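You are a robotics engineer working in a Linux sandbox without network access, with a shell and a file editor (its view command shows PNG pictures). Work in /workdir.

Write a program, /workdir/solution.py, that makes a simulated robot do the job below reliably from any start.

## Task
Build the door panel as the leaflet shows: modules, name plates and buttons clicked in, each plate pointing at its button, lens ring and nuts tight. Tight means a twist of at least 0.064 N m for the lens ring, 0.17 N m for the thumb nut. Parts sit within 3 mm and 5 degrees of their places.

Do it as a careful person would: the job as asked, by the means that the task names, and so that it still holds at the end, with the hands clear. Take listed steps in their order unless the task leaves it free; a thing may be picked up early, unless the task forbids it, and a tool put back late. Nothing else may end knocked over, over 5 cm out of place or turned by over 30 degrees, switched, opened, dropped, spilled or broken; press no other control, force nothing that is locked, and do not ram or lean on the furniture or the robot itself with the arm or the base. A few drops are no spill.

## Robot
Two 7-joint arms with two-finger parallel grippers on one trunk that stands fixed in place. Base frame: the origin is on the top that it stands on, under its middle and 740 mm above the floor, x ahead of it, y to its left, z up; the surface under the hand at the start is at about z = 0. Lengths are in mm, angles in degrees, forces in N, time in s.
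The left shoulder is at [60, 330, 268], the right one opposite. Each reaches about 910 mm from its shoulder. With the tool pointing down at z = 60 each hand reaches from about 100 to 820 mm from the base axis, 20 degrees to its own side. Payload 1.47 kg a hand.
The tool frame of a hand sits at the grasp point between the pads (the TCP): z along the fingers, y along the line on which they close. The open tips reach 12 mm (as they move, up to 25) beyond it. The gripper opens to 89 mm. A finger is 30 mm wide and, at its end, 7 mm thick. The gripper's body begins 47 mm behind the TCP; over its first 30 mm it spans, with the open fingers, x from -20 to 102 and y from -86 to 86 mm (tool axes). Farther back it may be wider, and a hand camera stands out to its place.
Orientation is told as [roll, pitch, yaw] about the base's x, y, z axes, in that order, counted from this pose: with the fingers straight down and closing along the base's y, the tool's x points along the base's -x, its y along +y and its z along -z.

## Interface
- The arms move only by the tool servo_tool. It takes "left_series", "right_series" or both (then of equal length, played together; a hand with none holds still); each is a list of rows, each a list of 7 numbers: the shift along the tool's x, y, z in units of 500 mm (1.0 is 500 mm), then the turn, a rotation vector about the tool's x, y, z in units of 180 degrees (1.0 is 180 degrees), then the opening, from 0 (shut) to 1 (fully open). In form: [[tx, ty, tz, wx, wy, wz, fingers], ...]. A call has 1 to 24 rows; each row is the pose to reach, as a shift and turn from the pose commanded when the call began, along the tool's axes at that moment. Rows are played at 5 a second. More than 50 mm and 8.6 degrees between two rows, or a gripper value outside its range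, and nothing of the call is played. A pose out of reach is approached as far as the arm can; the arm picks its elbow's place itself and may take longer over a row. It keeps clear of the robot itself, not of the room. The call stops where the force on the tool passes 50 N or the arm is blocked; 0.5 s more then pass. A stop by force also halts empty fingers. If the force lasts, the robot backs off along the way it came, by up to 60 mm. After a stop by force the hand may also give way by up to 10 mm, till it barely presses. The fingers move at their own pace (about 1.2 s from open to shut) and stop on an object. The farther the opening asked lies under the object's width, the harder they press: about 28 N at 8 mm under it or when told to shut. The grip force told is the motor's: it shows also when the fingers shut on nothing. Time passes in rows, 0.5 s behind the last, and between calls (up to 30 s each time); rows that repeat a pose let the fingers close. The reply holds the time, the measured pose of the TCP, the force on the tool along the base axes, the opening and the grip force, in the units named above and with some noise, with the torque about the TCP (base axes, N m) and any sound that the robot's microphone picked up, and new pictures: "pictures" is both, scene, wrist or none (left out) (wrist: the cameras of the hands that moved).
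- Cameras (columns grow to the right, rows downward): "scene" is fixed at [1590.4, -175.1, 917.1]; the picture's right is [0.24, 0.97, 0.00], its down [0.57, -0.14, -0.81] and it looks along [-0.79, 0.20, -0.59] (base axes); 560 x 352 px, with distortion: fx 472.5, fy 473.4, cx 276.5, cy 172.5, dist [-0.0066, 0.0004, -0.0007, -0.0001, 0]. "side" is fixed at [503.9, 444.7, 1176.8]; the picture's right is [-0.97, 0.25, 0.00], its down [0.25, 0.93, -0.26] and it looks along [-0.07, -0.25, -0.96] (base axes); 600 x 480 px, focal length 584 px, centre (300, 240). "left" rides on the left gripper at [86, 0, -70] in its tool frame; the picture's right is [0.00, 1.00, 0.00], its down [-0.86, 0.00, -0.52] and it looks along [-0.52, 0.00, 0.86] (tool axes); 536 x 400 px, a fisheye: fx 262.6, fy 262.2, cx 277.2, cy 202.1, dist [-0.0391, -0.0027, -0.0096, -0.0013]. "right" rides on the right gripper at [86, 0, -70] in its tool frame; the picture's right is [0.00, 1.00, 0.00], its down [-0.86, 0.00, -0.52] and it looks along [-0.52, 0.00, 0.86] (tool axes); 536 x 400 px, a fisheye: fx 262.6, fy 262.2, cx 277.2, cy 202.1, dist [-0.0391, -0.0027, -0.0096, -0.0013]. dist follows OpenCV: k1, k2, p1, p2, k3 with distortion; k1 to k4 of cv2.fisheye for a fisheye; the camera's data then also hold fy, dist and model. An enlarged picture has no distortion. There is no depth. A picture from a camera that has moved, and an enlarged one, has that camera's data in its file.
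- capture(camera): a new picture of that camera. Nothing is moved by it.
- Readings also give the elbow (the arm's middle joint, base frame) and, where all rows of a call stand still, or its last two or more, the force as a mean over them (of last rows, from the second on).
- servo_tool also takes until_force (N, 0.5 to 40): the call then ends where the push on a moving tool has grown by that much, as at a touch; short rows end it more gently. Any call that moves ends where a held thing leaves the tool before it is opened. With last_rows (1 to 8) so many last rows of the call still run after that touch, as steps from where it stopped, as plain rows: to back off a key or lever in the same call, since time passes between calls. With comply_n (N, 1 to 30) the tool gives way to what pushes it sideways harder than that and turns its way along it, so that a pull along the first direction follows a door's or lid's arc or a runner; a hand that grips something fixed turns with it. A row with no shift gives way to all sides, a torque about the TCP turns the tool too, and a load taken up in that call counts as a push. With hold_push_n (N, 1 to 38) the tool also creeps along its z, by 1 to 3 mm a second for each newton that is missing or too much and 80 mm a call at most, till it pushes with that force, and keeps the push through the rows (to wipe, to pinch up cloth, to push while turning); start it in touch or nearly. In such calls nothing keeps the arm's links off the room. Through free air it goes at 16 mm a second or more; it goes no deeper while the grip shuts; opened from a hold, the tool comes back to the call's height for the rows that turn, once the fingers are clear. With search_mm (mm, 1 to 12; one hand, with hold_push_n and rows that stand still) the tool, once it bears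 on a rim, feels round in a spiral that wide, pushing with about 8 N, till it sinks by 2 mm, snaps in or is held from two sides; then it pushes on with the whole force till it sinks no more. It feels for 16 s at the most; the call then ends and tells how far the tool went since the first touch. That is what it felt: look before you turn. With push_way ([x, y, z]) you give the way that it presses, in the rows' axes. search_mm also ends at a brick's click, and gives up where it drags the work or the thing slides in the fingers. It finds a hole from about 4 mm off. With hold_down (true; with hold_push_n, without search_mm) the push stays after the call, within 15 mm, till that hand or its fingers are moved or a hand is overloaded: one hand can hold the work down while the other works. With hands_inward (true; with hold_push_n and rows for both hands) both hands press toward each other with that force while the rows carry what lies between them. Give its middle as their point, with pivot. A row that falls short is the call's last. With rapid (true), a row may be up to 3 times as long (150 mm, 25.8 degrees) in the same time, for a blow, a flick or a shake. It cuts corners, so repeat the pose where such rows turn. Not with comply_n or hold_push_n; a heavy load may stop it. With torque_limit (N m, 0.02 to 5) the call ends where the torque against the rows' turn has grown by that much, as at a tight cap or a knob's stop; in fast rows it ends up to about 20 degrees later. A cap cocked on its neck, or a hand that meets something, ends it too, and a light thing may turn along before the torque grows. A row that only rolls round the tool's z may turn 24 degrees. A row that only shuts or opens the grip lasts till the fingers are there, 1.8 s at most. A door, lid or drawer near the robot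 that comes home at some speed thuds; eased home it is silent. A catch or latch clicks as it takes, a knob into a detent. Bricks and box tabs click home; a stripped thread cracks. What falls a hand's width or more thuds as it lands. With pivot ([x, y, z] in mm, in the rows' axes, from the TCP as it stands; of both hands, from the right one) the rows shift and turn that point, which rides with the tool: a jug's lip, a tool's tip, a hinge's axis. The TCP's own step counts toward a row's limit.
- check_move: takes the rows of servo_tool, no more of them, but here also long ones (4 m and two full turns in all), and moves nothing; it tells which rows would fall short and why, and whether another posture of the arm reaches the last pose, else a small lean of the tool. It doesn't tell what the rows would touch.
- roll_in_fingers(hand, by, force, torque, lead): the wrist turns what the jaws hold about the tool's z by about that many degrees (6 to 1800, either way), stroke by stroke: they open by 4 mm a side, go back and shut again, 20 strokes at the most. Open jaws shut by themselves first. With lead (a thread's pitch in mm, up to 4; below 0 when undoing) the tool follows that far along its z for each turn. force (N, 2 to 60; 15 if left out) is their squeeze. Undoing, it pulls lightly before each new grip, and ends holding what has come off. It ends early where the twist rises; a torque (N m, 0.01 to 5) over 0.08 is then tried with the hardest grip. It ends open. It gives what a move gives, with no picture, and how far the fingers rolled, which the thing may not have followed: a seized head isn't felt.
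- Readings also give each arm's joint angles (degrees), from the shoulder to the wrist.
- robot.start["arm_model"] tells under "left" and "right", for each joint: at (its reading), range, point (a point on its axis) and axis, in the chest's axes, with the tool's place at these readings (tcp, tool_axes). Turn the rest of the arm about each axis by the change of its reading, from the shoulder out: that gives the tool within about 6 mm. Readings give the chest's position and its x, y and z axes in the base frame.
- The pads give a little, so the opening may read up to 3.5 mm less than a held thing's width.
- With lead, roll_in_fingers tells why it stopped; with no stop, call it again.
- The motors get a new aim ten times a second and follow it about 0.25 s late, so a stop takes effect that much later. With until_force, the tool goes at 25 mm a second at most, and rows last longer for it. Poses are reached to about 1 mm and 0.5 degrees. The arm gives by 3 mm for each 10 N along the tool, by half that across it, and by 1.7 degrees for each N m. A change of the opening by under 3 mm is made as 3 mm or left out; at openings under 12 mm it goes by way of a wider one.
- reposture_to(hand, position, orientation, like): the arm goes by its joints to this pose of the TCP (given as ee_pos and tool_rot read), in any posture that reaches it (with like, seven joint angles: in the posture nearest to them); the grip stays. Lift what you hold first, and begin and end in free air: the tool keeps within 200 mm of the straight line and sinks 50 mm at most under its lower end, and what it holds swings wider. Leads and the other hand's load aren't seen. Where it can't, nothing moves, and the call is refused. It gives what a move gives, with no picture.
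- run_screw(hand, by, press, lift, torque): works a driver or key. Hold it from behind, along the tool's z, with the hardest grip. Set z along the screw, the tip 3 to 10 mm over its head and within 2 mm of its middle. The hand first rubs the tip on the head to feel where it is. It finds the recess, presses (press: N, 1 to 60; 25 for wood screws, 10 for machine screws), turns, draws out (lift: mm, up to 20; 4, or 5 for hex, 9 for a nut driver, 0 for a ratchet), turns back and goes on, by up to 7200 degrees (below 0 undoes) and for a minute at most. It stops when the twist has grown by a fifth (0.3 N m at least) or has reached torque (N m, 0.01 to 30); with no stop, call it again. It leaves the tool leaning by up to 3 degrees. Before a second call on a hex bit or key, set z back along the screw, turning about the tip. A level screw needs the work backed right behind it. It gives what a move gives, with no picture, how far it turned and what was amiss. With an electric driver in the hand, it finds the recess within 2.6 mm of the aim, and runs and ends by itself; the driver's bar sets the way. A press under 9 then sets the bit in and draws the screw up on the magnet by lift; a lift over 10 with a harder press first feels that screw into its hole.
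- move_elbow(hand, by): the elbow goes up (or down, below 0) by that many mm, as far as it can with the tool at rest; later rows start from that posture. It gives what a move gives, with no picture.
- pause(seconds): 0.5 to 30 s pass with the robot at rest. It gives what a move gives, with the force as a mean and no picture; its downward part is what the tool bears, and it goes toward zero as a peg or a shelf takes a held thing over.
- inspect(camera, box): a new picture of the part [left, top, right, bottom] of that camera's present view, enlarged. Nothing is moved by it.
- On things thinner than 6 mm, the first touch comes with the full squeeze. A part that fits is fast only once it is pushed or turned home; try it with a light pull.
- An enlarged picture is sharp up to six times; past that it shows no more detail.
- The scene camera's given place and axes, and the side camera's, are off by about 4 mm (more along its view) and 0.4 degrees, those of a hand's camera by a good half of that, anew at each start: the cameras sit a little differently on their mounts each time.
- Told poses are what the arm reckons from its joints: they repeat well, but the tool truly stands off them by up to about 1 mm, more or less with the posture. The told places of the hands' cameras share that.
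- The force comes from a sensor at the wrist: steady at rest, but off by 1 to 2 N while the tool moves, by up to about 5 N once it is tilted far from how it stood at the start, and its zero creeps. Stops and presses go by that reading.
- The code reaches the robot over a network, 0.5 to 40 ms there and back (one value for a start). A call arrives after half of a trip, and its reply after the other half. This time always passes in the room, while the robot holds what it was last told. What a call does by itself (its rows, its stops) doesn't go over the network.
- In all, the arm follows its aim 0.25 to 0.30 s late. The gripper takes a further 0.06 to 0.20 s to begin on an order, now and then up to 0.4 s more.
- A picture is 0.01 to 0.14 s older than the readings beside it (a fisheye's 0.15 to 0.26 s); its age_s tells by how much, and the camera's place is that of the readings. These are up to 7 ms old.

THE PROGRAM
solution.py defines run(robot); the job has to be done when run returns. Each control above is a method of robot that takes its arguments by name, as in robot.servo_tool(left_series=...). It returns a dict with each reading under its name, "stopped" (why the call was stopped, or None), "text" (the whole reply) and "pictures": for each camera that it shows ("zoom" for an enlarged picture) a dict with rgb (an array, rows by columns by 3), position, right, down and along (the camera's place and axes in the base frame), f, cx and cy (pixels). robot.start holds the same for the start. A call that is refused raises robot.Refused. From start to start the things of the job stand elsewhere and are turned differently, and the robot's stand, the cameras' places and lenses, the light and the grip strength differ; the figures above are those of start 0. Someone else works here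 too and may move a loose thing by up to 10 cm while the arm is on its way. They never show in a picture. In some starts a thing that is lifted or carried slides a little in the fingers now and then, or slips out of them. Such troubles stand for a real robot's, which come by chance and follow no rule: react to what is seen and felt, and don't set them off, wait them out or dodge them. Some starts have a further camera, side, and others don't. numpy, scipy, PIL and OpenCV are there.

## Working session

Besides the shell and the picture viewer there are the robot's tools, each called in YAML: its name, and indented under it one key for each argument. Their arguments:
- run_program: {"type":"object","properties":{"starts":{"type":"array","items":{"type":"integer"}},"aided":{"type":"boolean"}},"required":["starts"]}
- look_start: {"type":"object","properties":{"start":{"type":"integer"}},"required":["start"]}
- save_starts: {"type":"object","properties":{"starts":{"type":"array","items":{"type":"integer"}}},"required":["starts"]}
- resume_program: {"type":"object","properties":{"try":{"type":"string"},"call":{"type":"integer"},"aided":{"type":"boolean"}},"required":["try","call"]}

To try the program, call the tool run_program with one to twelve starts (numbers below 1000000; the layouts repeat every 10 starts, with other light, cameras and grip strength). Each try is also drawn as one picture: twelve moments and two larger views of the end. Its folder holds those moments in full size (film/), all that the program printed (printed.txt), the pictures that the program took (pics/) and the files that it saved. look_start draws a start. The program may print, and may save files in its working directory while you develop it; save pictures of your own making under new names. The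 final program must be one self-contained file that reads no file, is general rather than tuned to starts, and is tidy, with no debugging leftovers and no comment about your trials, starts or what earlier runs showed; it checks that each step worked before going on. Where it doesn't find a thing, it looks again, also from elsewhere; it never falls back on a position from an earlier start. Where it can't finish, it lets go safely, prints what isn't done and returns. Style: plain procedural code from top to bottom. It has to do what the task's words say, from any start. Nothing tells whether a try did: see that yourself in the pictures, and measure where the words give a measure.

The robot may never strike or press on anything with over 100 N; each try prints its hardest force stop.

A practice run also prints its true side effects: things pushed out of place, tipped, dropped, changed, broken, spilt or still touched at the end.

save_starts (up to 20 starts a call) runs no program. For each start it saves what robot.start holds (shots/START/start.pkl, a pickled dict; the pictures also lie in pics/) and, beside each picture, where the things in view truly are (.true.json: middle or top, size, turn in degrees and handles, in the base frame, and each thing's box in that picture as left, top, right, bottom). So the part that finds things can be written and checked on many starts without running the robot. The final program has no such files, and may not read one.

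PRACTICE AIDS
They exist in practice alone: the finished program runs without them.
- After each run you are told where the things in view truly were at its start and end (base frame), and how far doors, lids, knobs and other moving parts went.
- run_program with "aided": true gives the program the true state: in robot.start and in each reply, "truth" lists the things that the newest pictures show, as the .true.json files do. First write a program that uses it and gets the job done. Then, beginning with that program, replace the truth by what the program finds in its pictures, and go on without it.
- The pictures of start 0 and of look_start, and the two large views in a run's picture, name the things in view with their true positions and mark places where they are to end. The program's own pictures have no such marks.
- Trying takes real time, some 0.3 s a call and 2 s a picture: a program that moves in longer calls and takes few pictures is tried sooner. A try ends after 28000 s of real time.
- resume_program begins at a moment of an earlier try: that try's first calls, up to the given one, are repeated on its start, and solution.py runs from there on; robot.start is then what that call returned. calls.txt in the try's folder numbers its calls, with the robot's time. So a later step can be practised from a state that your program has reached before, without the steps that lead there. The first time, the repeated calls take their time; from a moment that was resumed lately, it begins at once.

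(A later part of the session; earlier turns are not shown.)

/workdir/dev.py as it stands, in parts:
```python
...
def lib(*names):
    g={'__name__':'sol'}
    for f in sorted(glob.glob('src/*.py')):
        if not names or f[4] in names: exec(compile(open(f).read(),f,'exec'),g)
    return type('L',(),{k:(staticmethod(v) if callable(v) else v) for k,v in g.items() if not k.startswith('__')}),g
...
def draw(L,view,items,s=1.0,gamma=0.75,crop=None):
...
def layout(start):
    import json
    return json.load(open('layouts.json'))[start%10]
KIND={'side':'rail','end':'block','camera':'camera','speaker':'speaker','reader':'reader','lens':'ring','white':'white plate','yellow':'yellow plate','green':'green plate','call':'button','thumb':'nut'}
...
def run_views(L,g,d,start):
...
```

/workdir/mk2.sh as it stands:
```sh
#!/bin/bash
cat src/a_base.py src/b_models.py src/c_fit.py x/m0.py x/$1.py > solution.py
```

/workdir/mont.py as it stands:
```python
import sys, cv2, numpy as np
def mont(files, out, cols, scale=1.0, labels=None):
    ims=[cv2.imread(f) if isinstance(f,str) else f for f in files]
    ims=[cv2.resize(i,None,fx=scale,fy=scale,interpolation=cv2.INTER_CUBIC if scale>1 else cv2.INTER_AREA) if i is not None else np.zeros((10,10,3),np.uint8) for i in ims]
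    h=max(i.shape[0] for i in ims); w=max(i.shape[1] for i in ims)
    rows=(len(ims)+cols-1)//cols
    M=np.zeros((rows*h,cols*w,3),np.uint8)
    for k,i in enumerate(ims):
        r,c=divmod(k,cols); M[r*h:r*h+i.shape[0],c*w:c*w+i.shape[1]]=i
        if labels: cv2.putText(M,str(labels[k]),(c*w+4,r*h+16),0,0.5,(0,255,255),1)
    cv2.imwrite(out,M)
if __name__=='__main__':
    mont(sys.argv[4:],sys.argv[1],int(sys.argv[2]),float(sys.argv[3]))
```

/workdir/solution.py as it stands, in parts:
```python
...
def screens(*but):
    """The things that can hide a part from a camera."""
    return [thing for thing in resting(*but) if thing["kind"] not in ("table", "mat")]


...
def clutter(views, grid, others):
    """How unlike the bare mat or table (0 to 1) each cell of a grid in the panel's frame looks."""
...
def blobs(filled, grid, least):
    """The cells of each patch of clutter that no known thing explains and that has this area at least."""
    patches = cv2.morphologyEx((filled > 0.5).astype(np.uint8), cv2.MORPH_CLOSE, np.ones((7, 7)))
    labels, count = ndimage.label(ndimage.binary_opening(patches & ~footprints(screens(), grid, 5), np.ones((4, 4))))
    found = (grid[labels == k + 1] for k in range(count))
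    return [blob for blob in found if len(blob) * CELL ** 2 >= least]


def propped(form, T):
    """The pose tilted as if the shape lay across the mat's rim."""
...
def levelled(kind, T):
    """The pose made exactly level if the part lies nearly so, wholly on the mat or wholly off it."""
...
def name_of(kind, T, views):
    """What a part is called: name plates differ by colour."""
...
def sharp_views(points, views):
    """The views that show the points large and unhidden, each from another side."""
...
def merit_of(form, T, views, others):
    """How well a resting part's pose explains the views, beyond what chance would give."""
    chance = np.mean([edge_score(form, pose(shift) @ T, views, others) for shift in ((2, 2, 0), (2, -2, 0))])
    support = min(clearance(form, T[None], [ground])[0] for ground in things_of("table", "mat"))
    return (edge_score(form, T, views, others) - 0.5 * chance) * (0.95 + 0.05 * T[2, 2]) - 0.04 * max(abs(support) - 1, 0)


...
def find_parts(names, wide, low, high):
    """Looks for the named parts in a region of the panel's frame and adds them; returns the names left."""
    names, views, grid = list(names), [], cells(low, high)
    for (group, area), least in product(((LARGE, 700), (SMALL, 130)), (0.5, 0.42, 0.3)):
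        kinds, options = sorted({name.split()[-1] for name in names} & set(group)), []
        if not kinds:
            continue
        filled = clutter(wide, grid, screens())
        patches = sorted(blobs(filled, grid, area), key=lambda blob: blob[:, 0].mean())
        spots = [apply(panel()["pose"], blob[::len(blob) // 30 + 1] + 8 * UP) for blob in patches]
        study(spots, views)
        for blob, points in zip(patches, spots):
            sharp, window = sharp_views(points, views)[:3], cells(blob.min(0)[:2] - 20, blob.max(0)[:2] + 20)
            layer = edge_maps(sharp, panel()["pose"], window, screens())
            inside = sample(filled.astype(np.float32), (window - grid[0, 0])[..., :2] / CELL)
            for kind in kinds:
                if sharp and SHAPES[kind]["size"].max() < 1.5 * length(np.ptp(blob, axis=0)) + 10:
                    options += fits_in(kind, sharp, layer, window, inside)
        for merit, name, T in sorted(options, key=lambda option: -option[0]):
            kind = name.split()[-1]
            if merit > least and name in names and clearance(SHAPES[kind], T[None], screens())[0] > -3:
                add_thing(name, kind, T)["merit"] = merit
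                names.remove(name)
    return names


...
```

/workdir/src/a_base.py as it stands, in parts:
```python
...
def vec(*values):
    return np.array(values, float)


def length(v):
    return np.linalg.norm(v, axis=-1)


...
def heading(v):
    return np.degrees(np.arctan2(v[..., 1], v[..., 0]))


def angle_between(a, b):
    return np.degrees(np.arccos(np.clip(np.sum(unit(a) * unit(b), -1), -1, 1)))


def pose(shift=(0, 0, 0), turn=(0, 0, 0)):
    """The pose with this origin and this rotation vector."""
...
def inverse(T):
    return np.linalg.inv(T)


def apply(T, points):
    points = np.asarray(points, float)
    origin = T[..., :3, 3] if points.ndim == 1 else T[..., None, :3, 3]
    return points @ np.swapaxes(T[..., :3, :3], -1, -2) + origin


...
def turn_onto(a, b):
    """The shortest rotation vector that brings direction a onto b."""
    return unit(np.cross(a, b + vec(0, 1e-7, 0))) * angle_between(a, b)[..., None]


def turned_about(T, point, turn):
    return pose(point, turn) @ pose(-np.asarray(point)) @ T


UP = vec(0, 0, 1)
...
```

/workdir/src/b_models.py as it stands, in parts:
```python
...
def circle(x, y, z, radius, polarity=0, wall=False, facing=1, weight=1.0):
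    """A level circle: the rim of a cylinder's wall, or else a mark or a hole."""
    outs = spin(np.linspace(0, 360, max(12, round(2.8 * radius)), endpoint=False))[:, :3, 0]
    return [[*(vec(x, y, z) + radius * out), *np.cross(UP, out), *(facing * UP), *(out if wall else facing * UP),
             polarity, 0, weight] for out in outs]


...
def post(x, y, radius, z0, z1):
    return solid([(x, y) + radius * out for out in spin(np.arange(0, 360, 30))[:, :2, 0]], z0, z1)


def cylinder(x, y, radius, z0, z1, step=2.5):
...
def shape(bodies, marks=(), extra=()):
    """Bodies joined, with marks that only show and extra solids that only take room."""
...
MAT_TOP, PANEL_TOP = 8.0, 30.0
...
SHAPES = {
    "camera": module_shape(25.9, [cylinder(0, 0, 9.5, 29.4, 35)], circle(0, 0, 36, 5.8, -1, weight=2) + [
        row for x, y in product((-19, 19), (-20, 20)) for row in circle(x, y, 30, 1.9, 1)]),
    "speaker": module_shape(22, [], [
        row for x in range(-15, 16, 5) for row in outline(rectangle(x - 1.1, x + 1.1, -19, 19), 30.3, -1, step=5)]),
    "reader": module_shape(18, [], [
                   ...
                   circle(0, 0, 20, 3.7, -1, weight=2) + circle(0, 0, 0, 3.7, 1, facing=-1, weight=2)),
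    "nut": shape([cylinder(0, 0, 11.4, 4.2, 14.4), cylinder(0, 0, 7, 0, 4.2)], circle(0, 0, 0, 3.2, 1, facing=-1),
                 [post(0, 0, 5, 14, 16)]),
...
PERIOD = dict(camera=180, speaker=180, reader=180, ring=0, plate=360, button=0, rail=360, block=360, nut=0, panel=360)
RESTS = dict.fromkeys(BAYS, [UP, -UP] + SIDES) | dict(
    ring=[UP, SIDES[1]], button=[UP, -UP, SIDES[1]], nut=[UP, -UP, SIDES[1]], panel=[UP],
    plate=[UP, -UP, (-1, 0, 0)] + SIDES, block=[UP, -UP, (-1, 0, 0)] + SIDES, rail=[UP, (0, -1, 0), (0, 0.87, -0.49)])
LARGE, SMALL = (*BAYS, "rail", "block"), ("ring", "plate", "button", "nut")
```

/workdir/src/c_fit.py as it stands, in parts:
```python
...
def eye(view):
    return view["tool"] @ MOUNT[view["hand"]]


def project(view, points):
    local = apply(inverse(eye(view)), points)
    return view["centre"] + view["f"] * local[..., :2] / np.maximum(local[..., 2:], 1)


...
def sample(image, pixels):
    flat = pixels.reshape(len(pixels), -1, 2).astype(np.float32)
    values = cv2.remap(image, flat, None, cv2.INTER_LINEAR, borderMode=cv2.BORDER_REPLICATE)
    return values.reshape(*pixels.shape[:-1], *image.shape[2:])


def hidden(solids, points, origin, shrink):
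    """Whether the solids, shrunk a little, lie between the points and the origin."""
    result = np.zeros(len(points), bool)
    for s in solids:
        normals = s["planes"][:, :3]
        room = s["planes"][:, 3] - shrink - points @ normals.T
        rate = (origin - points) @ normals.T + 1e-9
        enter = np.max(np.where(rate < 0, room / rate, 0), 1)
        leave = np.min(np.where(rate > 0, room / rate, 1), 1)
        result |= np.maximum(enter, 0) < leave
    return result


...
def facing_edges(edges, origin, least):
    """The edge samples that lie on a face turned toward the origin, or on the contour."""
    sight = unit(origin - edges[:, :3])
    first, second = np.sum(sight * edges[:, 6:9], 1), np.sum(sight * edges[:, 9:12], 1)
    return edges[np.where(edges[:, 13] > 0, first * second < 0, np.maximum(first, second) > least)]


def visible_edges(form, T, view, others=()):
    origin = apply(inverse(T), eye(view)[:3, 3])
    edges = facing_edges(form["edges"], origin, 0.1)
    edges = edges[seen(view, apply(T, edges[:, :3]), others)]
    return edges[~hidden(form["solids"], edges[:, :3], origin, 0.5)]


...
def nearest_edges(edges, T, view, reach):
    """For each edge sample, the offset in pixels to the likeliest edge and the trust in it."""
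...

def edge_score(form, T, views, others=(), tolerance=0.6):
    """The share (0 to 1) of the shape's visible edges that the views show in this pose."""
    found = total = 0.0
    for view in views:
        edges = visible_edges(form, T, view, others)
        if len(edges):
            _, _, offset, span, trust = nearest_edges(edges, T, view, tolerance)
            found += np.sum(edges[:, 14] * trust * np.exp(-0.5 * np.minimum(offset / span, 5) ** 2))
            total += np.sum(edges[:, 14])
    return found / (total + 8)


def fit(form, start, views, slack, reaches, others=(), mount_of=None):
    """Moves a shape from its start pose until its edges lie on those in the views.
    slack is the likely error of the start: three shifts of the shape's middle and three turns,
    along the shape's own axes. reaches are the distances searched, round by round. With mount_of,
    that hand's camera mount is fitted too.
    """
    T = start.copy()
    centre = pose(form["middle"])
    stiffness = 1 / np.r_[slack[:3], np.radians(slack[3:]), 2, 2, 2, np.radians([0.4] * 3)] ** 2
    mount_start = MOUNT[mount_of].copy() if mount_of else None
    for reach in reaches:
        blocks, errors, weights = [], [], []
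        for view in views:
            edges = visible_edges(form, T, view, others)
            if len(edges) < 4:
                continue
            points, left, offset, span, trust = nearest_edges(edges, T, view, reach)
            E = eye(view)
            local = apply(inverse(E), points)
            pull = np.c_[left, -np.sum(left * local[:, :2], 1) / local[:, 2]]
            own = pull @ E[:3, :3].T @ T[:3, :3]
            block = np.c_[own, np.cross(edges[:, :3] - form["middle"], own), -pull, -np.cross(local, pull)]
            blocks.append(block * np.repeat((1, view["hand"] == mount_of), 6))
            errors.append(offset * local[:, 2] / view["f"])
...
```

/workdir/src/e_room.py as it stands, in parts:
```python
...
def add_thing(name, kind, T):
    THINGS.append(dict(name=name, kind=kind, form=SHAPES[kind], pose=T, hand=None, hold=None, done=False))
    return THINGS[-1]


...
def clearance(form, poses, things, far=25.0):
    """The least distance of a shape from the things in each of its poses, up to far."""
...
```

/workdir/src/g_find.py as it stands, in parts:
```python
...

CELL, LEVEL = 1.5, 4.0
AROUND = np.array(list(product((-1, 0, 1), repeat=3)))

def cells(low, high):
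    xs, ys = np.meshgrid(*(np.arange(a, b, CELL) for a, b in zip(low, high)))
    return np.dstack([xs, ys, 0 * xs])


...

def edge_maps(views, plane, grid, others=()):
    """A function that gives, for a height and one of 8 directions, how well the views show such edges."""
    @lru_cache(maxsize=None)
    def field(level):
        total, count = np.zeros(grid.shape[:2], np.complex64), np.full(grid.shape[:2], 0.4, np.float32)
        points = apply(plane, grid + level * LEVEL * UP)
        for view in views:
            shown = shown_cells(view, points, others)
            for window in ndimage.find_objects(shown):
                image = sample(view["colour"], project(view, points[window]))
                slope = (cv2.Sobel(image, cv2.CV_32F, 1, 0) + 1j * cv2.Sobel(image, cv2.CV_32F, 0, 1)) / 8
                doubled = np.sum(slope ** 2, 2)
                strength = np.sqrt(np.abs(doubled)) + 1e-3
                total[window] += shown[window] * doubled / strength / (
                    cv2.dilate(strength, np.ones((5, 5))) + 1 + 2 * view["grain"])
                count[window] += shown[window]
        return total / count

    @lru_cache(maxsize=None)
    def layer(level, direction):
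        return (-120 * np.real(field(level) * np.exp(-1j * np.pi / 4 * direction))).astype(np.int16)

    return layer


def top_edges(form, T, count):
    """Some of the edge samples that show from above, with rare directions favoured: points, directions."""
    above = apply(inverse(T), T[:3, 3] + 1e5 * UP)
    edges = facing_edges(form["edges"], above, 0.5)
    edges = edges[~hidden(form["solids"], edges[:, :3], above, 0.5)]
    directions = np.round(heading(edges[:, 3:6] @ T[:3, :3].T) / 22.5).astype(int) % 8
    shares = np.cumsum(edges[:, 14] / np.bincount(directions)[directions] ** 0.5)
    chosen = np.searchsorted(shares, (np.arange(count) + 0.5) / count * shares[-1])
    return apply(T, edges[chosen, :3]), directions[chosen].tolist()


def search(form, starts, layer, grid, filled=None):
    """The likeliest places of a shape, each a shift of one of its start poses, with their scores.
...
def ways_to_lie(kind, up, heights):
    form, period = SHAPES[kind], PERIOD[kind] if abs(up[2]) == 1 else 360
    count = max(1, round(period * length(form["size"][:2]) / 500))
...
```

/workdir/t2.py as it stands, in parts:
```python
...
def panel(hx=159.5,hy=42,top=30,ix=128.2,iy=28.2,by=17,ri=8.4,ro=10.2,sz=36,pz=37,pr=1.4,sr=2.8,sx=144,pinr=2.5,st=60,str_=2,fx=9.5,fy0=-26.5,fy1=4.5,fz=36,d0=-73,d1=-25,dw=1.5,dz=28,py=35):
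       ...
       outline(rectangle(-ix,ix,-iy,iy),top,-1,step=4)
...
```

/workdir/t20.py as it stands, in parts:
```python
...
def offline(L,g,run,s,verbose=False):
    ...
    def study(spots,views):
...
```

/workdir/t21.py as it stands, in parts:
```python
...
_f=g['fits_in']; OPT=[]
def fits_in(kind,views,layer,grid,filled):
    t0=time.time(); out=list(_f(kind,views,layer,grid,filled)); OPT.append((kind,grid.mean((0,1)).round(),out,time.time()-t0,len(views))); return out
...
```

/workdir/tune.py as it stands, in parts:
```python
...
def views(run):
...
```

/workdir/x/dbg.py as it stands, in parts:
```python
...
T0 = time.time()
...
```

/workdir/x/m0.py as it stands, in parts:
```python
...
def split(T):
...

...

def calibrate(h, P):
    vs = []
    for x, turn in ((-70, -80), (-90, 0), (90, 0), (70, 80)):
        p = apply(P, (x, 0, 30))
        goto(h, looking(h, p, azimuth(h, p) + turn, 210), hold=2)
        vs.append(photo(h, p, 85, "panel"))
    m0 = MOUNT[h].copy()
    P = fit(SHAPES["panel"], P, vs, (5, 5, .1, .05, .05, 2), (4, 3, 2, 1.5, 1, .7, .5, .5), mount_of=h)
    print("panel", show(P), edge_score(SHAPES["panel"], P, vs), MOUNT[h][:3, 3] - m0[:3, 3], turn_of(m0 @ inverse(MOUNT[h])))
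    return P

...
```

```bash
cd /workdir && cat > t23.py <<'E'
from dev import *
import sys,time
np.set_printoptions(suppress=True,linewidth=200)
L,g=lib(); s=31; V,th=run_views(L,g,'runs/019_start31',s)
for t in th:
    if t['kind'] in('leaflet','panel','mat'): L.add_thing(t['name'],t['kind'],t['pose'])
wide=[v for v in V if 'study' not in v['tag']]; close=[v for v in V if 'study' in v['tag']]
c=np.array([65,210,9.]); P=L.panel()['pose']; cp=L.apply(L.inverse(P),c)
sharp=L.sharp_views(c+8*L.AROUND,close)[:3]; print(len(sharp))
window=L.cells(cp[:2]-35,cp[:2]+35); filled=L.clutter(wide,L.cells((-590,-245),(590,300)),L.screens()); 
inside=L.sample(filled.astype(np.float32),(window-(-590,-245,0))[...,:2]/L.CELL)
layer=L.edge_maps(sharp,P,window,L.screens()); form=L.SHAPES['plate']; out=[]
for up in ((1,0,0),(-1,0,0)):
  for T,sc in L.search(form,L.ways_to_lie('plate',up,(-8,0)),layer,window,inside)[:6]:
   for flip in (0,180):
    S0=P@T; S0=L.turned_about(S0,L.apply(S0,form['middle']),flip*L.UP); t0=time.time(); S=L.fit(form,S0,sharp,(3,3,3,8,8,8),(3,2,1.5,1,.7,.5),L.screens()); t1=time.time()
    print(up,flip,round(sc,2),L.edge_score(form,S0,sharp,tolerance=1.5).round(2),(L.apply(S0,form['middle'])-c).round(1),(L.apply(S,form['middle'])-c).round(1),L.heading(S[:3,1]).round(),L.heading(S[:3,2]).round(),L.merit_of(form,S,sharp,[]).round(2),round(t1-t0,2)); out.append((L.merit_of(form,S,sharp,[]),S))
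out.sort(key=lambda o:-o[0]); ims=[]
for m,S in (out[0],[o for o in out if o[0]<.4][0]):
    for v in sharp: ims.append(draw(L,v,[(form,S)],9/(v['f']/L.length(L.eye(v)[:3,3]-c)),crop=400))
cv2.imwrite('v/a.png',np.vstack([np.hstack(ims[:2]),np.hstack(ims[2:])]))
E
python3 t23.py
```

```text
2
(1, 0, 0) 0 0.4 0.47 [ 0.7  0.  -0.3] [-0.7 -0.5 -0.1] 146.0 -124.0 0.51 0.02
(1, 0, 0) 180 0.4 0.45 [ 0.7  0.  -0.3] [ 0.4  0.2 -0.5] -29.0 61.0 0.15 0.02
(1, 0, 0) 0 0.32 0.53 [ 3.9  7.4 -0.3] [ 4.2  7.6 -1.3] -34.0 56.0 0.3 0.02
(1, 0, 0) 180 0.32 0.29 [ 3.9  7.4 -0.3] [ 2.5  7.1 -1.3] 149.0 -121.0 0.16 0.02
(1, 0, 0) 0 0.31 0.36 [-0.4  7.4 -0.3] [-1.5  7.6 -1.2] 145.0 -125.0 0.16 0.02
(1, 0, 0) 180 0.31 0.2 [-0.4  7.4 -0.3] [ 1.4  8.6 -0.6] -38.0 52.0 0.25 0.02
(1, 0, 0) 0 0.31 0.37 [ 3.9  3.2 -0.3] [ 2.7  4.4 -0.6] 142.0 -128.0 0.23 0.02
(1, 0, 0) 180 0.31 0.31 [ 3.9  3.2 -0.3] [3.9 3.5 0.2] -45.0 45.0 0.12 0.02
(1, 0, 0) 0 0.29 0.43 [ 3.9 -3.2  7.7] [ 1.9 -2.1  6.4] 143.0 -127.0 0.13 0.03
(1, 0, 0) 180 0.29 0.33 [ 3.9 -3.2  7.7] [ 4.6 -1.9  8. ] -38.0 51.0 -0.01 0.05
(1, 0, 0) 0 0.29 0.45 [-0.3 -7.4  7.7] [-1.5 -8.2  8.4] 140.0 -130.0 -0.03 0.05
(1, 0, 0) 180 0.29 0.33 [-0.3 -7.4  7.7] [-0.3 -6.4  7.3] -37.0 53.0 -0.04 0.05
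(-1, 0, 0) 0 0.33 0.38 [-2.5 -5.3 -0.3] [-3.9 -5.4 -0.1] 146.0 56.0 0.37 0.05
(-1, 0, 0) 180 0.33 0.22 [-2.5 -5.3 -0.3] [-1.8 -4.6 -1. ] -22.0 -112.0 0.1 0.04
(-1, 0, 0) 0 0.33 0.6 [-1.4 -0.  -0.3] [-1.  -0.3 -0. ] -35.0 -125.0 0.37 0.05
(-1, 0, 0) 180 0.33 0.44 [-1.4 -0.  -0.3] [-0.9 -0.4 -0.1] 146.0 56.0 0.23 0.05
(-1, 0, 0) 0 0.29 0.27 [1.7 5.3 7.7] [2.6 5.1 7.9] -35.0 -125.0 -0.1 0.05
(-1, 0, 0) 180 0.29 0.16 [1.7 5.3 7.7] [3.9 6.1 6.6] 146.0 56.0 0.09 0.04
(-1, 0, 0) 0 0.28 0.38 [-0.4  7.4 -0.3] [-0.3  6.7 -1.2] -35.0 -125.0 0.2 0.05
(-1, 0, 0) 180 0.28 0.32 [-0.4  7.4 -0.3] [0.7 8.3 0.2] 146.0 56.0 0.26 0.05
(-1, 0, 0) 0 0.27 0.52 [ 6.  -5.3 -0.3] [ 5.3 -4.7  0. ] -35.0 -125.0 0.37 0.04
(-1, 0, 0) 180 0.27 0.25 [ 6.  -5.3 -0.3] [ 5.1 -4.4 -0.2] 146.0 56.0 0.12 0.04
(-1, 0, 0) 0 0.24 0.3 [10.3 -1.  -0.3] [ 9.1  0.1 -1.1] -34.0 -124.0 0.16 0.05
(-1, 0, 0) 180 0.24 0.1 [10.3 -1.  -0.3] [11.4  0.7 -0.6] 147.0 57.0 0.17 0.05
```

```bash
cd /workdir && python3 - <<'E'
p='src/h_scene.py'; s=open(p).read()
s=s.replace("""        peaks = peaks[clearance(form, peaks, others) > -3][:6]
        for T in sorted(peaks, key=lambda T: -edge_score(form, T, views, tolerance=1.5))[:1]:
""","""        for T in peaks[clearance(form, peaks, others) > -3][:3]:
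""")
open(p,'w').write(s)
E
python3 t21.py 019 31 | cut -c1-150 | (head -2; tail -1); python3 -m cProfile -s cumtime t20.py 019 31 | head -45
```

```text
31 left [] views 52 cpu 196
   rea:0.74 spe:0.70 cam:0.67 rai:0.61 blo:0.60 blo:0.60 rai:0.56 but:0.62 gre:0.58 but:0.54 yel:0.54 but:0.53 whi:0.51 rin:0.47 nut:0.39[!!d[-2.2  1.
31 left [] views 52 cpu 239
   rea:0.74 spe:0.70 cam:0.67 rai:0.61 blo:0.60 blo:0.60 rai:0.56 but:0.62 gre:0.58 but:0.54 yel:0.54 but:0.53 whi:0.51 rin:0.47 nut:0.39[!!d[-2.2  1.9  0.4] tilt90/84 dy0] nut:0.33
         111535052 function calls (111518910 primitive calls) in 241.065 seconds

   Ordered by: cumulative time

   ncalls  tottime  percall  cumtime  percall filename:lineno(function)
    405/1    0.006    0.000  241.066  241.066 {built-in method builtins.exec}
        1    0.000    0.000  241.065  241.065 t20.py:1(<module>)
        1    0.000    0.000  240.107  240.107 t20.py:5(offline)
        1    0.010    0.010  238.780  238.780 h_scene.py:203(find_parts)
     2886    0.086    0.000  231.284    0.080 h_scene.py:189(fits_in)
     2781    4.099    0.001  134.671    0.048 c_fit.py:121(fit)
    50904    0.864    0.000  130.481    0.003 c_fit.py:71(visible_edges)
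    52344    4.574    0.000  122.069    0.002 c_fit.py:54(seen)
   594291   59.215    0.000  107.813    0.000 c_fit.py:41(hidden)
     2781    0.079    0.000   56.465    0.020 h_scene.py:182(merit_of)
     8343    0.289    0.000   54.769    0.007 c_fit.py:109(edge_score)
  5123128   47.299    0.000   47.299    0.000 {method 'reduce' of 'numpy.ufunc' objects}
  4388698    5.276    0.000   46.178    0.000 fromnumeric.py:69(_wrapreduction)
    50888    3.174    0.000   37.329    0.001 c_fit.py:97(nearest_edges)
    50888    6.102    0.000   33.567    0.001 c_fit.py:78(edge_profiles)
      375   15.829    0.042   32.203    0.086 g_find.py:59(search)
  2066871    1.724    0.000   23.751    0.000 fromnumeric.py:3052(max)
  2062693    1.686    0.000   23.392    0.000 fromnumeric.py:3190(min)
   837929    0.799    0.000   13.352    0.000 a_base.py:71(inverse)
   837929    5.527    0.000   12.421    0.000 _linalg.py:557(inv)
  1554013    8.619    0.000   11.588    0.000 a_base.py:75(apply)
   203552    2.485    0.000    8.666    0.000 c_fit.py:89(<genexpr>)
   413888    2.545    0.000    8.378    0.000 _linalg.py:2623(norm)
    24212    0.947    0.000    7.272    0.000 g_find.py:48(top_edges)
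   156269    2.645    0.000    7.060    0.000 c_fit.py:26(project)
   154845    0.517    0.000    6.605    0.000 c_fit.py:35(sample)
        4    0.937    0.234    6.440    1.610 h_scene.py:73(clutter)
    75116    2.738    0.000    6.407    0.000 c_fit.py:64(facing_edges)
    98136    1.937    0.000    5.954    0.000 numeric.py:1556(cross)
   154845    5.537    0.000    5.537    0.000 {remap}
   180659    3.508    0.000    4.688    0.000 _index_tricks_impl.py:344(__getitem__)
      375    0.024    0.000    4.618    0.012 g_find.py:92(ways_to_lie)
    24212    0.287    0.000    4.587    0.000 g_find.py:86(lying)
    33372    1.336    0.000    4.315    0.000 a_base.py:81(turn_of)
   241857    1.142    0.000    4.122    0.000 a_base.py:31(unit)
      807    0.010    0.000    3.773    0.005 g_find.py:16(shown_cells)
   261224    0.369    0.000    3.713    0.000 a_base.py:27(length)
  1870870    1.197    0.000    3.699    0.000 fromnumeric.py:51(_wrapfunc)
```

```bash
cd /workdir && python3 - <<'E'
p='src/c_fit.py'; s=open(p).read()
s=s.replace('''def edge_score(form, T, views, others=(), tolerance=0.6):
    """The share (0 to 1) of the shape's visible edges that the views show in this pose."""
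    found = total = 0.0
    for view in views:
        edges = visible_edges(form, T, view, others)
        if len(edges):
            _, _, offset, span, trust = nearest_edges(edges, T, view, tolerance)
            found += np.sum(edges[:, 14] * trust * np.exp(-0.5 * np.minimum(offset / span, 5) ** 2))
            total += np.sum(edges[:, 14])
    return found / (total + 8)
''','''def edge_score(form, T, views, others=(), tolerance=0.6):
    """The share (0 to 1) of the shape's visible edges that the views show, less what chance would give."""
    found = total = 0.0
    for view in views:
        edges = visible_edges(form, T, view, others)
        if len(edges):
            for shift, share in ((0, 0), 1), ((3.3, 3.3), -0.25), ((3.3, -3.3), -0.25):
                _, _, offset, span, trust = nearest_edges(edges, pose(tolerance * vec(*shift, 0)) @ T, view, tolerance)
                found += share * np.sum(edges[:, 14] * trust * np.exp(-0.5 * np.minimum(offset / span, 5) ** 2))
            total += np.sum(edges[:, 14])
    return found / (total + 8)
''')
s=s.replace('''    for reach in reaches:
        blocks, errors, weights = [], [], []
        for view in views:
            edges = visible_edges(form, T, view, others)
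            if len(edges) < 4:
''','''    for count, reach in enumerate(reaches):
        blocks, errors, weights = [], [], []
        if count % 3 == 0:
            visible = [visible_edges(form, T, view, others) for view in views]
        for view, edges in zip(views, visible):
            if len(edges) < 4:
''')
open(p,'w').write(s)
p='src/h_scene.py'; s=open(p).read()
s=s.replace('''    """How well a resting part's pose explains the views, beyond what chance would give."""
    chance = np.mean([edge_score(form, pose(shift) @ T, views, others) for shift in ((2, 2, 0), (2, -2, 0))])
''','''    """How well a resting part's pose explains the views."""
''')
s=s.replace("(edge_score(form, T, views, others) - 0.5 * chance) * (0.95","edge_score(form, T, views, others) * (0.95")
open(p,'w').write(s)
E
cat > t23.py <<'E'
from dev import *
import sys,time
np.set_printoptions(suppress=True,linewidth=200)
L,g=lib(); s=31; V,th=run_views(L,g,'runs/019_start31',s)
for t in th:
    if t['kind'] in('leaflet','panel','mat'): L.add_thing(t['name'],t['kind'],t['pose'])
wide=[v for v in V if 'study' not in v['tag']]; close=[v for v in V if 'study' in v['tag']]
filled=L.clutter(wide,L.cells((-590,-245),(590,300)),L.screens()); ims=[]
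for c in np.array([[258,415,11.],[228,313,16]]):
    P=L.panel()['pose']; cp=L.apply(L.inverse(P),c)
    sharp=L.sharp_views(c+8*L.AROUND,close)[:2]
    window=L.cells(cp[:2]-35,cp[:2]+35)
    inside=L.sample(filled.astype(np.float32),(window-(-590,-245,0))[...,:2]/L.CELL)
    layer=L.edge_maps(sharp,P,window,L.screens()); form=L.SHAPES['nut']
    out=sorted(L.fits_in('nut',sharp,layer,window,inside),key=lambda o:-o[0]); sel=[]
    for m,_,S in out[:8]:
        print(round(m,2),(L.apply(S,form['middle'])-c).round(1),S[:3,2].round(2))
        if all(np.abs(S-Q)[:3,2:].max()>.5 for Q in sel): sel.append(S)
    for S in (sel+sel)[:2]:
        for v in sharp: ims.append(draw(L,v,[(form,S)],9/(v['f']/L.length(L.eye(v)[:3,3]-c)),crop=330))
cv2.imwrite('v/a.png',np.vstack([np.hstack(ims[:4]),np.hstack(ims[4:])]))
E
python3 t23.py
```

```text
0.31 [ 0.3 -0.7  0.4] [-0.72  0.69  0.  ]
0.31 [ 0.4 -0.7  0.4] [-0.73  0.69  0.  ]
0.21 [-1.6  1.3 -3. ] [0. 0. 1.]
0.21 [-1.7  1.3 -3. ] [0. 0. 1.]
0.19 [5.4 3.2 0.9] [ 0.72  0.69 -0.03]
0.18 [5.3 3.2 0.6] [0.7  0.71 0.01]
0.15 [ 3.   0.5 -1.9] [-0.2   0.3   0.93]
0.14 [ 2.1 -1.4  4.8] [-0.01 -0.01 -1.  ]
0.21 [-0.7  1.   0. ] [-0. -0. -1.]
0.21 [-1.1  1.6  0. ] [-0. -0. -1.]
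0.2 [-2.8 -0.4  3.4] [ 0.97  0.23 -0.  ]
0.13 [5.1 2.5 0. ] [0. 0. 1.]
0.11 [4.9 2.5 0. ] [0. 0. 1.]
0.11 [-3.1  9.6  3.4] [ 0.95 -0.3  -0.  ]
0.11 [-3.   9.6  3.4] [ 0.95 -0.3   0.  ]
0.09 [1.9 7.4 0. ] [-0.  0.  1.]
```

```bash
cd /workdir && python3 - <<'E'
p='src/g_find.py'; s=open(p).read()
s=s.replace('''def edge_maps(views, plane, grid, others=()):
    """A function that gives, for a height and one of 8 directions, how well the views show such edges."""
''','''def edge_maps(views, plane, grid, others=(), fine=1):
    """A function that gives, for a height and one of 8 directions, how well the views show such edges."""
''')
s=s.replace('''                image = sample(view["colour"], project(view, points[window]))
                slope = (cv2.Sobel(image, cv2.CV_32F, 1, 0) + 1j * cv2.Sobel(image, cv2.CV_32F, 0, 1)) / 8
                doubled = np.sum(slope ** 2, 2)
''','''                pixels = project(view, points[window])
                image = sample(view["colour"], cv2.resize(pixels, None, fx=fine, fy=fine))
                slope = (cv2.Sobel(image, cv2.CV_32F, 1, 0) + 1j * cv2.Sobel(image, cv2.CV_32F, 0, 1)) * fine / 8
                doubled = np.sum(slope ** 2, 2).reshape(len(pixels), fine, -1, fine).mean((1, 3))
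''')
s=s.replace('''    edges = facing_edges(form["edges"], above, 0.5)
    edges = edges[~hidden(form["solids"], edges[:, :3], above, 0.5)]
''','''    edges = facing_edges(form["edges"], above, LEAST)
    edges = edges[~hidden(form["solids"], edges[:, :3], above, 0.5) & (np.abs(edges[:, 3:6] @ T[2, :3]) < 0.5)]
''')
s=s.replace("CELL, LEVEL = 1.5, 4.0","CELL, LEVEL = 1.5, 4.0\nLEAST=0.5")
open(p,'w').write(s)
E
cat > t23.py <<'E'
from dev import *
import sys,time
np.set_printoptions(suppress=True,linewidth=200)
L,g=lib(); s=31; V,th=run_views(L,g,'runs/019_start31',s)
for t in th:
    if t['kind'] in('leaflet','panel','mat'): L.add_thing(t['name'],t['kind'],t['pose'])
wide=[v for v in V if 'study' not in v['tag']]; close=[v for v in V if 'study' in v['tag']]
filled=L.clutter(wide,L.cells((-590,-245),(590,300)),L.screens()); ims=[]
for x in layout(s):
    name=KIND[x['name'].split()[0]]; kind=name.split()[-1]; c=np.array(x['centre'])
    if kind not in L.SMALL: continue
    P=L.panel()['pose']; cp=L.apply(L.inverse(P),c)
    sharp=L.sharp_views(c+14*L.AROUND,close)[:2]
    window=L.cells(cp[:2]-35,cp[:2]+35)
    inside=L.sample(filled.astype(np.float32),(window-(-590,-245,0))[...,:2]/L.CELL); form=L.SHAPES[kind]
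    up=L.UP if x['tilt']<45 else (1,0,0) if kind=='plate' else (0,1,0); row=[]
    for fine,least in((1,.5),(3,.5),(1,-.1),(3,-.1)):
        g['LEAST']=least; layer=L.edge_maps(sharp,P,window,L.screens(),fine)
        pk=L.search(form,L.ways_to_lie(kind,up,(-8,0)),layer,window,inside)
        d=[L.length((L.apply(P@T,form['middle'])-c)) for T,_ in pk]; k=next((i for i,v in enumerate(d) if v<3),-1)
        row.append(f"#{k} d{d[k]:.1f} {pk[k][1]:.2f}/{max([sc for (T,sc),v in zip(pk,d) if v>=3],default=0):.2f}")
    print(f"{name:13}",' | '.join(row))
E
python3 t23.py
```

```text
ring          #-1 d8.4 0.58/0.58 | #0 d1.2 0.53/0.40 | #0 d1.2 0.56/0.45 | #0 d1.2 0.49/0.40
white plate   #0 d0.8 0.41/0.33 | #0 d1.4 0.41/0.35 | #0 d1.2 0.37/0.34 | #0 d2.6 0.40/0.31
button        #0 d1.1 0.54/0.24 | #0 d1.4 0.60/0.26 | #0 d1.7 0.49/0.22 | #0 d1.4 0.55/0.23
yellow plate  #0 d1.0 0.66/0.49 | #0 d1.3 0.61/0.45 | #0 d1.0 0.50/0.41 | #0 d1.3 0.47/0.38
button        #0 d2.8 0.37/0.36 | #0 d1.4 0.57/0.55 | #1 d2.4 0.36/0.37 | #0 d1.4 0.54/0.54
green plate   #0 d2.2 0.54/0.42 | #0 d1.3 0.45/0.41 | #0 d2.2 0.47/0.33 | #0 d2.2 0.42/0.33
button        #0 d1.5 0.50/0.31 | #0 d1.2 0.65/0.39 | #0 d1.5 0.46/0.31 | #0 d1.2 0.60/0.37
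nut           #5 d1.1 0.30/0.36 | #0 d0.7 0.41/0.34 | #4 d0.7 0.28/0.32 | #0 d0.7 0.41/0.33
nut           #0 d1.1 0.36/0.35 | #0 d2.1 0.39/0.35 | #-1 d38.3 0.13/0.34 | #3 d1.1 0.32/0.35
```

```bash
cd /workdir && python3 - <<'E'
p='src/g_find.py'; s=open(p).read()
s=s.replace("\nLEAST=0.5","").replace("LEAST","0.5").replace(''' & (np.abs(edges[:, 3:6] @ T[2, :3]) < 0.5)]''',']')
open(p,'w').write(s)
p='src/h_scene.py'; s=open(p).read()
s=s.replace('''layer = edge_maps(sharp, panel()["pose"], window, screens())''','''layer = edge_maps(sharp, panel()["pose"], window, screens(), fine=3)''')
s=s.replace("> -3][:3]:","> -3][:2]:")
open(p,'w').write(s)
p='src/c_fit.py'; s=open(p).read()
s=s.replace('''    for s in solids:
        normals = s["planes"][:, :3]
        room = s["planes"][:, 3] - shrink - points @ normals.T
        rate = (origin - points) @ normals.T + 1e-9
        enter = np.max(np.where(rate < 0, room / rate, 0), 1)
        leave = np.min(np.where(rate > 0, room / rate, 1), 1)
        result |= np.maximum(enter, 0) < leave
''','''    for s in solids:
        normals, offsets = s["planes"][:, :3], s["planes"][:, 3:]
        room, beyond = offsets - shrink - normals @ points.T, offsets - shrink - normals @ origin[:, None]
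        share = room / (room - beyond + 1e-9)
        enter, leave = np.where(room < beyond, share, 0).max(0), np.where(room > beyond, share, 1).min(0)
        result |= np.maximum(enter, 0) < np.minimum(leave, 1)
''')
open(p,'w').write(s)
E
python3 -m cProfile -s cumtime t20.py 019 31 | head -28
```

```text
31 left ['nut'] views 52 cpu 76
   rea:0.74 spe:0.70 cam:0.67 rai:0.61 blo:0.60 blo:0.60 rai:0.56 but:0.61 gre:0.58 but:0.57 nut:0.54 yel:0.54 but:0.53 whi:0.51 rin:0.47
         60160121 function calls (60143982 primitive calls) in 77.477 seconds

   Ordered by: cumulative time

   ncalls  tottime  percall  cumtime  percall filename:lineno(function)
    405/1    0.003    0.000   77.478   77.478 {built-in method builtins.exec}
        1    0.000    0.000   77.478   77.478 t20.py:1(<module>)
        1    0.000    0.000   76.939   76.939 t20.py:5(offline)
        1    0.008    0.008   76.035   76.035 h_scene.py:202(find_parts)
     1936    0.046    0.000   70.790    0.037 h_scene.py:188(fits_in)
     1834    1.839    0.001   31.480    0.017 c_fit.py:121(fit)
      367   11.323    0.031   23.166    0.063 g_find.py:60(search)
    12594    0.891    0.000   17.187    0.001 c_fit.py:53(seen)
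    11184    0.131    0.000   16.541    0.001 c_fit.py:70(visible_edges)
    33552    1.380    0.000   16.012    0.000 c_fit.py:96(nearest_edges)
   160295   12.365    0.000   14.862    0.000 c_fit.py:41(hidden)
    33552    2.784    0.000   14.392    0.000 c_fit.py:77(edge_profiles)
     1834    0.011    0.000   11.212    0.006 h_scene.py:182(merit_of)
     1834    0.162    0.000   10.573    0.006 c_fit.py:108(edge_score)
  1703621    7.169    0.000    7.169    0.000 {method 'reduce' of 'numpy.ufunc' objects}
        4    0.792    0.198    4.431    1.108 h_scene.py:73(clutter)
    24050    0.598    0.000    4.153    0.000 g_find.py:49(top_edges)
   286247    1.161    0.000    4.123    0.000 _linalg.py:2623(norm)
   565767    2.720    0.000    3.555    0.000 a_base.py:75(apply)
   134208    1.312    0.000    3.486    0.000 c_fit.py:88(<genexpr>)
   300710    0.217    0.000    3.482    0.000 a_base.py:71(inverse)
```

```bash
cd /workdir && cat > t23.py <<'E'
from dev import *
import sys,time
np.set_printoptions(suppress=True,linewidth=200)
L,g=lib(); s=31; V,th=run_views(L,g,'runs/019_start31',s)
for t in th:
    if t['kind'] in('leaflet','panel','mat'): L.add_thing(t['name'],t['kind'],t['pose'])
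close=[v for v in V if 'study' in v['tag']]
c=np.array([258,415,11.]); form=L.SHAPES['nut']; sharp=L.sharp_views(c+8*L.AROUND,close)[:2]
out=[]
for dx in(-2,0,2):
  for dy in(-2,0,2):
    T=L.pose(c+(dx,dy,0))@L.pose(turn=L.turn_onto(L.UP,L.vec(-.72,.69,0)))@L.pose(-form['middle'])
    S=L.fit(form,T,sharp,(3,3,3,8,8,8),(3,2,1.5,1,.7,.5)); out.append((L.edge_score(form,S,sharp),S))
    print(round(out[-1][0],2),round(L.merit_of(form,S,sharp,[]),2),(L.apply(S,form['middle'])-c).round(1),S[:3,2].round(2))
S=max(out,key=lambda o:o[0])[1]
cv2.imwrite('v/a.png',np.hstack([draw(L,v,[(form,S)],16/(v['f']/L.length(L.eye(v)[:3,3]-c)),crop=560) for v in sharp]))
E
python3 t23.py
```

```text
0.4 0.38 [-0.4 -0.9 -0.5] [-0.71  0.7   0.03]
0.39 0.36 [-0.5 -0.8 -0.6] [-0.71  0.7   0.04]
0.37 0.34 [-0.2 -0.4 -0.9] [-0.7   0.72  0.04]
0.37 0.35 [-0.2 -1.1 -0.3] [-0.72  0.69  0.02]
0.37 0.34 [-0.1 -0.6 -0.7] [-0.7   0.71  0.03]
0.37 0.34 [-0.1 -0.4 -0.8] [-0.7   0.72  0.04]
0.32 0.31 [ 0.1 -1.2 -0.3] [-0.72  0.69 -0.  ]
0.31 0.29 [ 0.5 -0.7 -0.1] [-0.71  0.7   0.  ]
0.2 0.19 [2.5 1.9 0. ] [-0.69  0.72  0.04]
```

View /workdir/v/a.png

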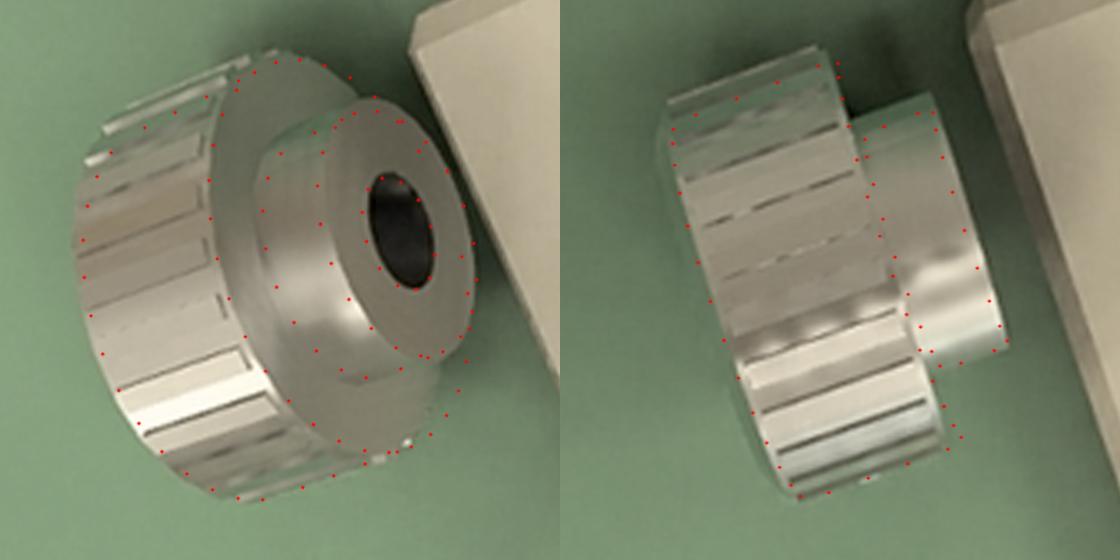

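```bash
cd /workdir && cat > t24.py <<'E'
from dev import *
import sys,time
np.set_printoptions(suppress=True,linewidth=200)
L,g=lib(); s=31; V,th=run_views(L,g,'runs/019_start31',s)
close=[v for v in V if 'study' in v['tag']]
def form_of(p):
    r,a,b,rn,rh=p
    return L.shape([L.cylinder(0,0,r,a,b),L.cylinder(0,0,rn,0,a)],L.circle(0,0,0,rh,1,facing=-1),[L.post(0,0,5,14,16)])
C=[np.array([258,415,11.])+(-.3,-.8,.3),np.array([228,313,16.])]; T0=[L.pose(C[0])@L.pose(turn=L.turn_onto(L.UP,L.vec(-.72,.69,0)))@L.pose((0,0,-8)),L.pose(C[1]-(0,0,8))]
VS=[L.sharp_views(c+8*L.AROUND,close)[:2] for c in C]
def score(p):
    f=form_of(p); out=[]
    for T,vs in zip(T0,VS):
        out.append(max(L.edge_score(f,L.fit(f,L.pose(d)@T,vs,(2,2,2,5,5,5),(1.5,1,.7,.5,.5)),vs,tolerance=.5) for d in((0,0,0),(.7,.7,0),(-.7,-.7,0),(.7,-.7,0),(-.7,.7,0))))
    return np.array(out)
p=np.array([11.4,4.2,14.4,7,3.2]); best=score(p); print(best)
for step in(.6,.3,.3,.15):
    for k in range(5):
        for sg in(1,-1):
            q=p.copy(); q[k]+=sg*step; sc=score(q)
            if sc.sum()>best.sum(): p,best=q,sc
    print(p,best)
E
python3 t24.py
```

```text
[0.34058258 0.5394116 ]
[11.4  4.2 15.   7.   3.2] [0.3780355  0.56221232]
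[11.4  4.5 15.   7.3  3.2] [0.44386892 0.56028103]
[11.4  4.5 15.   7.3  3.2] [0.44386892 0.56028103]
[11.55  4.65 15.    7.15  3.2 ] [0.45293401 0.57778489]
```

```bash
cd /workdir && python3 - <<'E'
p='src/b_models.py'; s=open(p).read()
s=s.replace("cylinder(0, 0, 11.4, 4.2, 14.4), cylinder(0, 0, 7, 0, 4.2)","cylinder(0, 0, 11.5, 4.8, 14.9), cylinder(0, 0, 7.1, 0, 4.8)")
open(p,'w').write(s)
p='src/h_scene.py'; s=open(p).read()
a=s.index("def fits_in("); b=s.index("def calibrate(")
s=s[:a]+'''def best_fit(kind, starts, views, others):
    """The best pose of a resting part from several starts, and its merit."""
    form = SHAPES[kind]
    fits = [fit(form, T, views, (3, 3, 3, 8, 8, 8), (3, 2, 1.5, 1, 0.7, 0.5), others) for T in starts]
    return max(((merit_of(form, T, views, others), kind, T) for T in fits), key=lambda option: option[0])


def nearby(T, step):
    return pose([(0, 0, 0), (step, 0, 0), (-step, 0, 0), (0, step, 0), (0, -step, 0)]) @ T


def fits_in(kind, views, layer, grid, filled):
    """The likeliest poses of a kind of part on a grid, some for each way to lie, with their merit."""
    form, others = SHAPES[kind], screens()
    for up in RESTS[kind]:
        peaks = [T for T, _ in search(form, ways_to_lie(kind, up, (-MAT_TOP, 0)), layer, grid, filled)[:30]]
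        peaks = panel()["pose"] @ np.reshape(peaks, (-1, 4, 4))
        for T in peaks[clearance(form, peaks, others) > -3][:2]:
            for S in [T, turned_about(T, apply(T, form["middle"]), 180 * UP)][:1 + (PERIOD[kind] == 360)]:
                tilted = propped(form, S)
                yield best_fit(kind, [S, tilted][:1 + (np.abs(tilted - S)[2].max() > 0.02)], views, others)


def find_parts(names, wide, low, high):
    """Looks for the named parts in a region of the panel's frame and adds them; returns the names left."""
    names, views, grid = list(names), [], cells(low, high)
    for (group, area), least in product(((LARGE, 700), (SMALL, 130)), (0.45, 0.3)):
        kinds, options = sorted({name.split()[-1] for name in names} & set(group)), []
        if not kinds:
            continue
        filled = clutter(wide, grid, screens())
        patches = sorted(blobs(filled, grid, area), key=lambda blob: blob[:, 0].mean())
        spots = [apply(panel()["pose"], blob[::len(blob) // 30 + 1] + 8 * UP) for blob in patches]
        study(spots, views)
        for blob, points in zip(patches, spots):
            sharp, window = sharp_views(points, views)[:3], cells(blob.min(0)[:2] - 20, blob.max(0)[:2] + 20)
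            layer = edge_maps(sharp, panel()["pose"], window, screens(), fine=3)
            inside = sample(filled.astype(np.float32), (window - grid[0, 0])[..., :2] / CELL)
            fits = [option for kind in kinds if sharp and SHAPES[kind]["size"].max() < 1.5 * length(np.ptp(blob, axis=0)) + 10
                    for option in fits_in(kind, sharp, layer, window, inside)]
            for _, kind, T in sorted(fits, key=lambda option: -option[0])[:6]:
                merit, _, T = best_fit(kind, nearby(T, 2), sharp, screens())
                options.append((merit, name_of(kind, T, sharp), levelled(kind, T)))
        for merit, name, T in sorted(options, key=lambda option: -option[0]):
            kind = name.split()[-1]
            if merit > least and name in names and clearance(SHAPES[kind], T[None], screens())[0] > -3:
                add_thing(name, kind, T)["merit"] = merit
                names.remove(name)
    return names


'''+s[b:]
open(p,'w').write(s)
E
python3 t20.py 019 31; cat t14.py | head -20; grep -l find_panel t*.py
```

```text
31 left ['nut'] views 52 cpu 69
   rea:0.74 spe:0.70 cam:0.67 rai:0.62 blo:0.60 blo:0.60 rai:0.57 but:0.61 gre:0.58 but:0.57 nut:0.57 yel:0.53 but:0.53 whi:0.51 rin:0.47
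import sys,time
from dev import *
L,g=lib(); R=pickle.load(open('scene0.pkl','rb')); ims=[]
for s in (32,36):
    V=pic_views(L,g,s); T,P=R[s]; lf=L.add_thing('leaflet','leaflet',T)
    S=1.25
    xs,ys=np.arange(-600,600,1/S),np.arange(220,-320,-1/S)
    pts=L.apply(P,np.stack([*np.meshgrid(xs,ys),np.zeros((len(ys),len(xs)))],-1)); A=[]
    for v in V:
        m=L.seen(v,pts.reshape(-1,3),[lf]).reshape(pts.shape[:2]); a=L.sample(v['rgb'],L.project(v,pts)).astype(np.float32); a[~m]=np.nan; A.append(a)
    im=np.nan_to_num(np.nanmedian(A,0)).astype(np.uint8)[:,:,::-1].copy()
    for x in range(-600,600,100): cv2.putText(im,str(x),(int((x+600)*S),12),0,.4,(0,0,255)); im[:20,int((x+600)*S)]=(0,0,255)
    for y in range(-300,220,100): cv2.putText(im,str(y),(0,int((220-y)*S)),0,.4,(0,0,255)); im[int((220-y)*S),:30]=(0,0,255)
    ims.append(im)
cv2.imwrite('v/m.png',np.vstack(ims))
t15.py
```

```bash
cd /workdir && cat > t21.py <<'E'
# list options per blob: t21.py RUN START [filter]
from t20 import *
L,g=lib(); s=int(sys.argv[2])
_f=g['fits_in']; OPT=[]
def fits_in(kind,views,layer,grid,filled):
    t0=time.time(); out=list(_f(kind,views,layer,grid,filled)); OPT.append((kind,grid.mean((0,1)).round(),out,time.time()-t0,len(views))); return out
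g['fits_in']=fits_in
offline(L,g,sys.argv[1],s,False)
P=L.panel()['pose']; last=None; txt=''
for kind,c,out,dt,n in OPT:
    if last is None or (c!=last).any():
        w=L.apply(P,c); near=min(layout(s),key=lambda x:L.length((w-x['centre'])[:2])); txt+=f"\n{w[:2].round()} {n} {near['name'][:8]} {round(L.length((w-near['centre'])[:2]))} {near['tilt']}: "
    last=c; out=sorted(out,key=lambda o:-o[0])[:2]
    txt+=kind[:3]+' '+','.join(f"{m:.2f}/{L.angle_between(T[:3,2],L.UP):.0f}/{L.length(L.apply(T,L.SHAPES[kind]['middle'])-near['centre']):.0f}" for m,_,T in out)+' '
print('\n'.join(l for l in txt.split('\n') if len(sys.argv)<4 or sys.argv[3] in l))
E
python3 t21.py 019 31 thumb
```

```text
31 left ['nut'] views 52 cpu 70
   rea:0.74 spe:0.70 cam:0.67 rai:0.62 blo:0.60 blo:0.60 rai:0.57 but:0.61 gre:0.58 but:0.57 nut:0.57 yel:0.53 but:0.53 whi:0.51 rin:0.47
[229. 316.] 2 thumb nu 3 0: but 0.23/179/3,0.23/179/4 nut 0.56/1/0,0.25/179/3 pla 0.17/0/5,0.16/1/5 rin 0.21/1/3,0.17/2/6 
[255. 420.] 2 thumb nu 5 84: but 0.23/91/5,0.17/89/4 nut 0.17/90/6,0.17/0/3 pla 0.23/91/8,0.19/1/6 rin 0.16/1/5,0.14/6/6 
[255. 420.] 2 thumb nu 5 84: nut 0.17/90/6,0.17/0/3 
```

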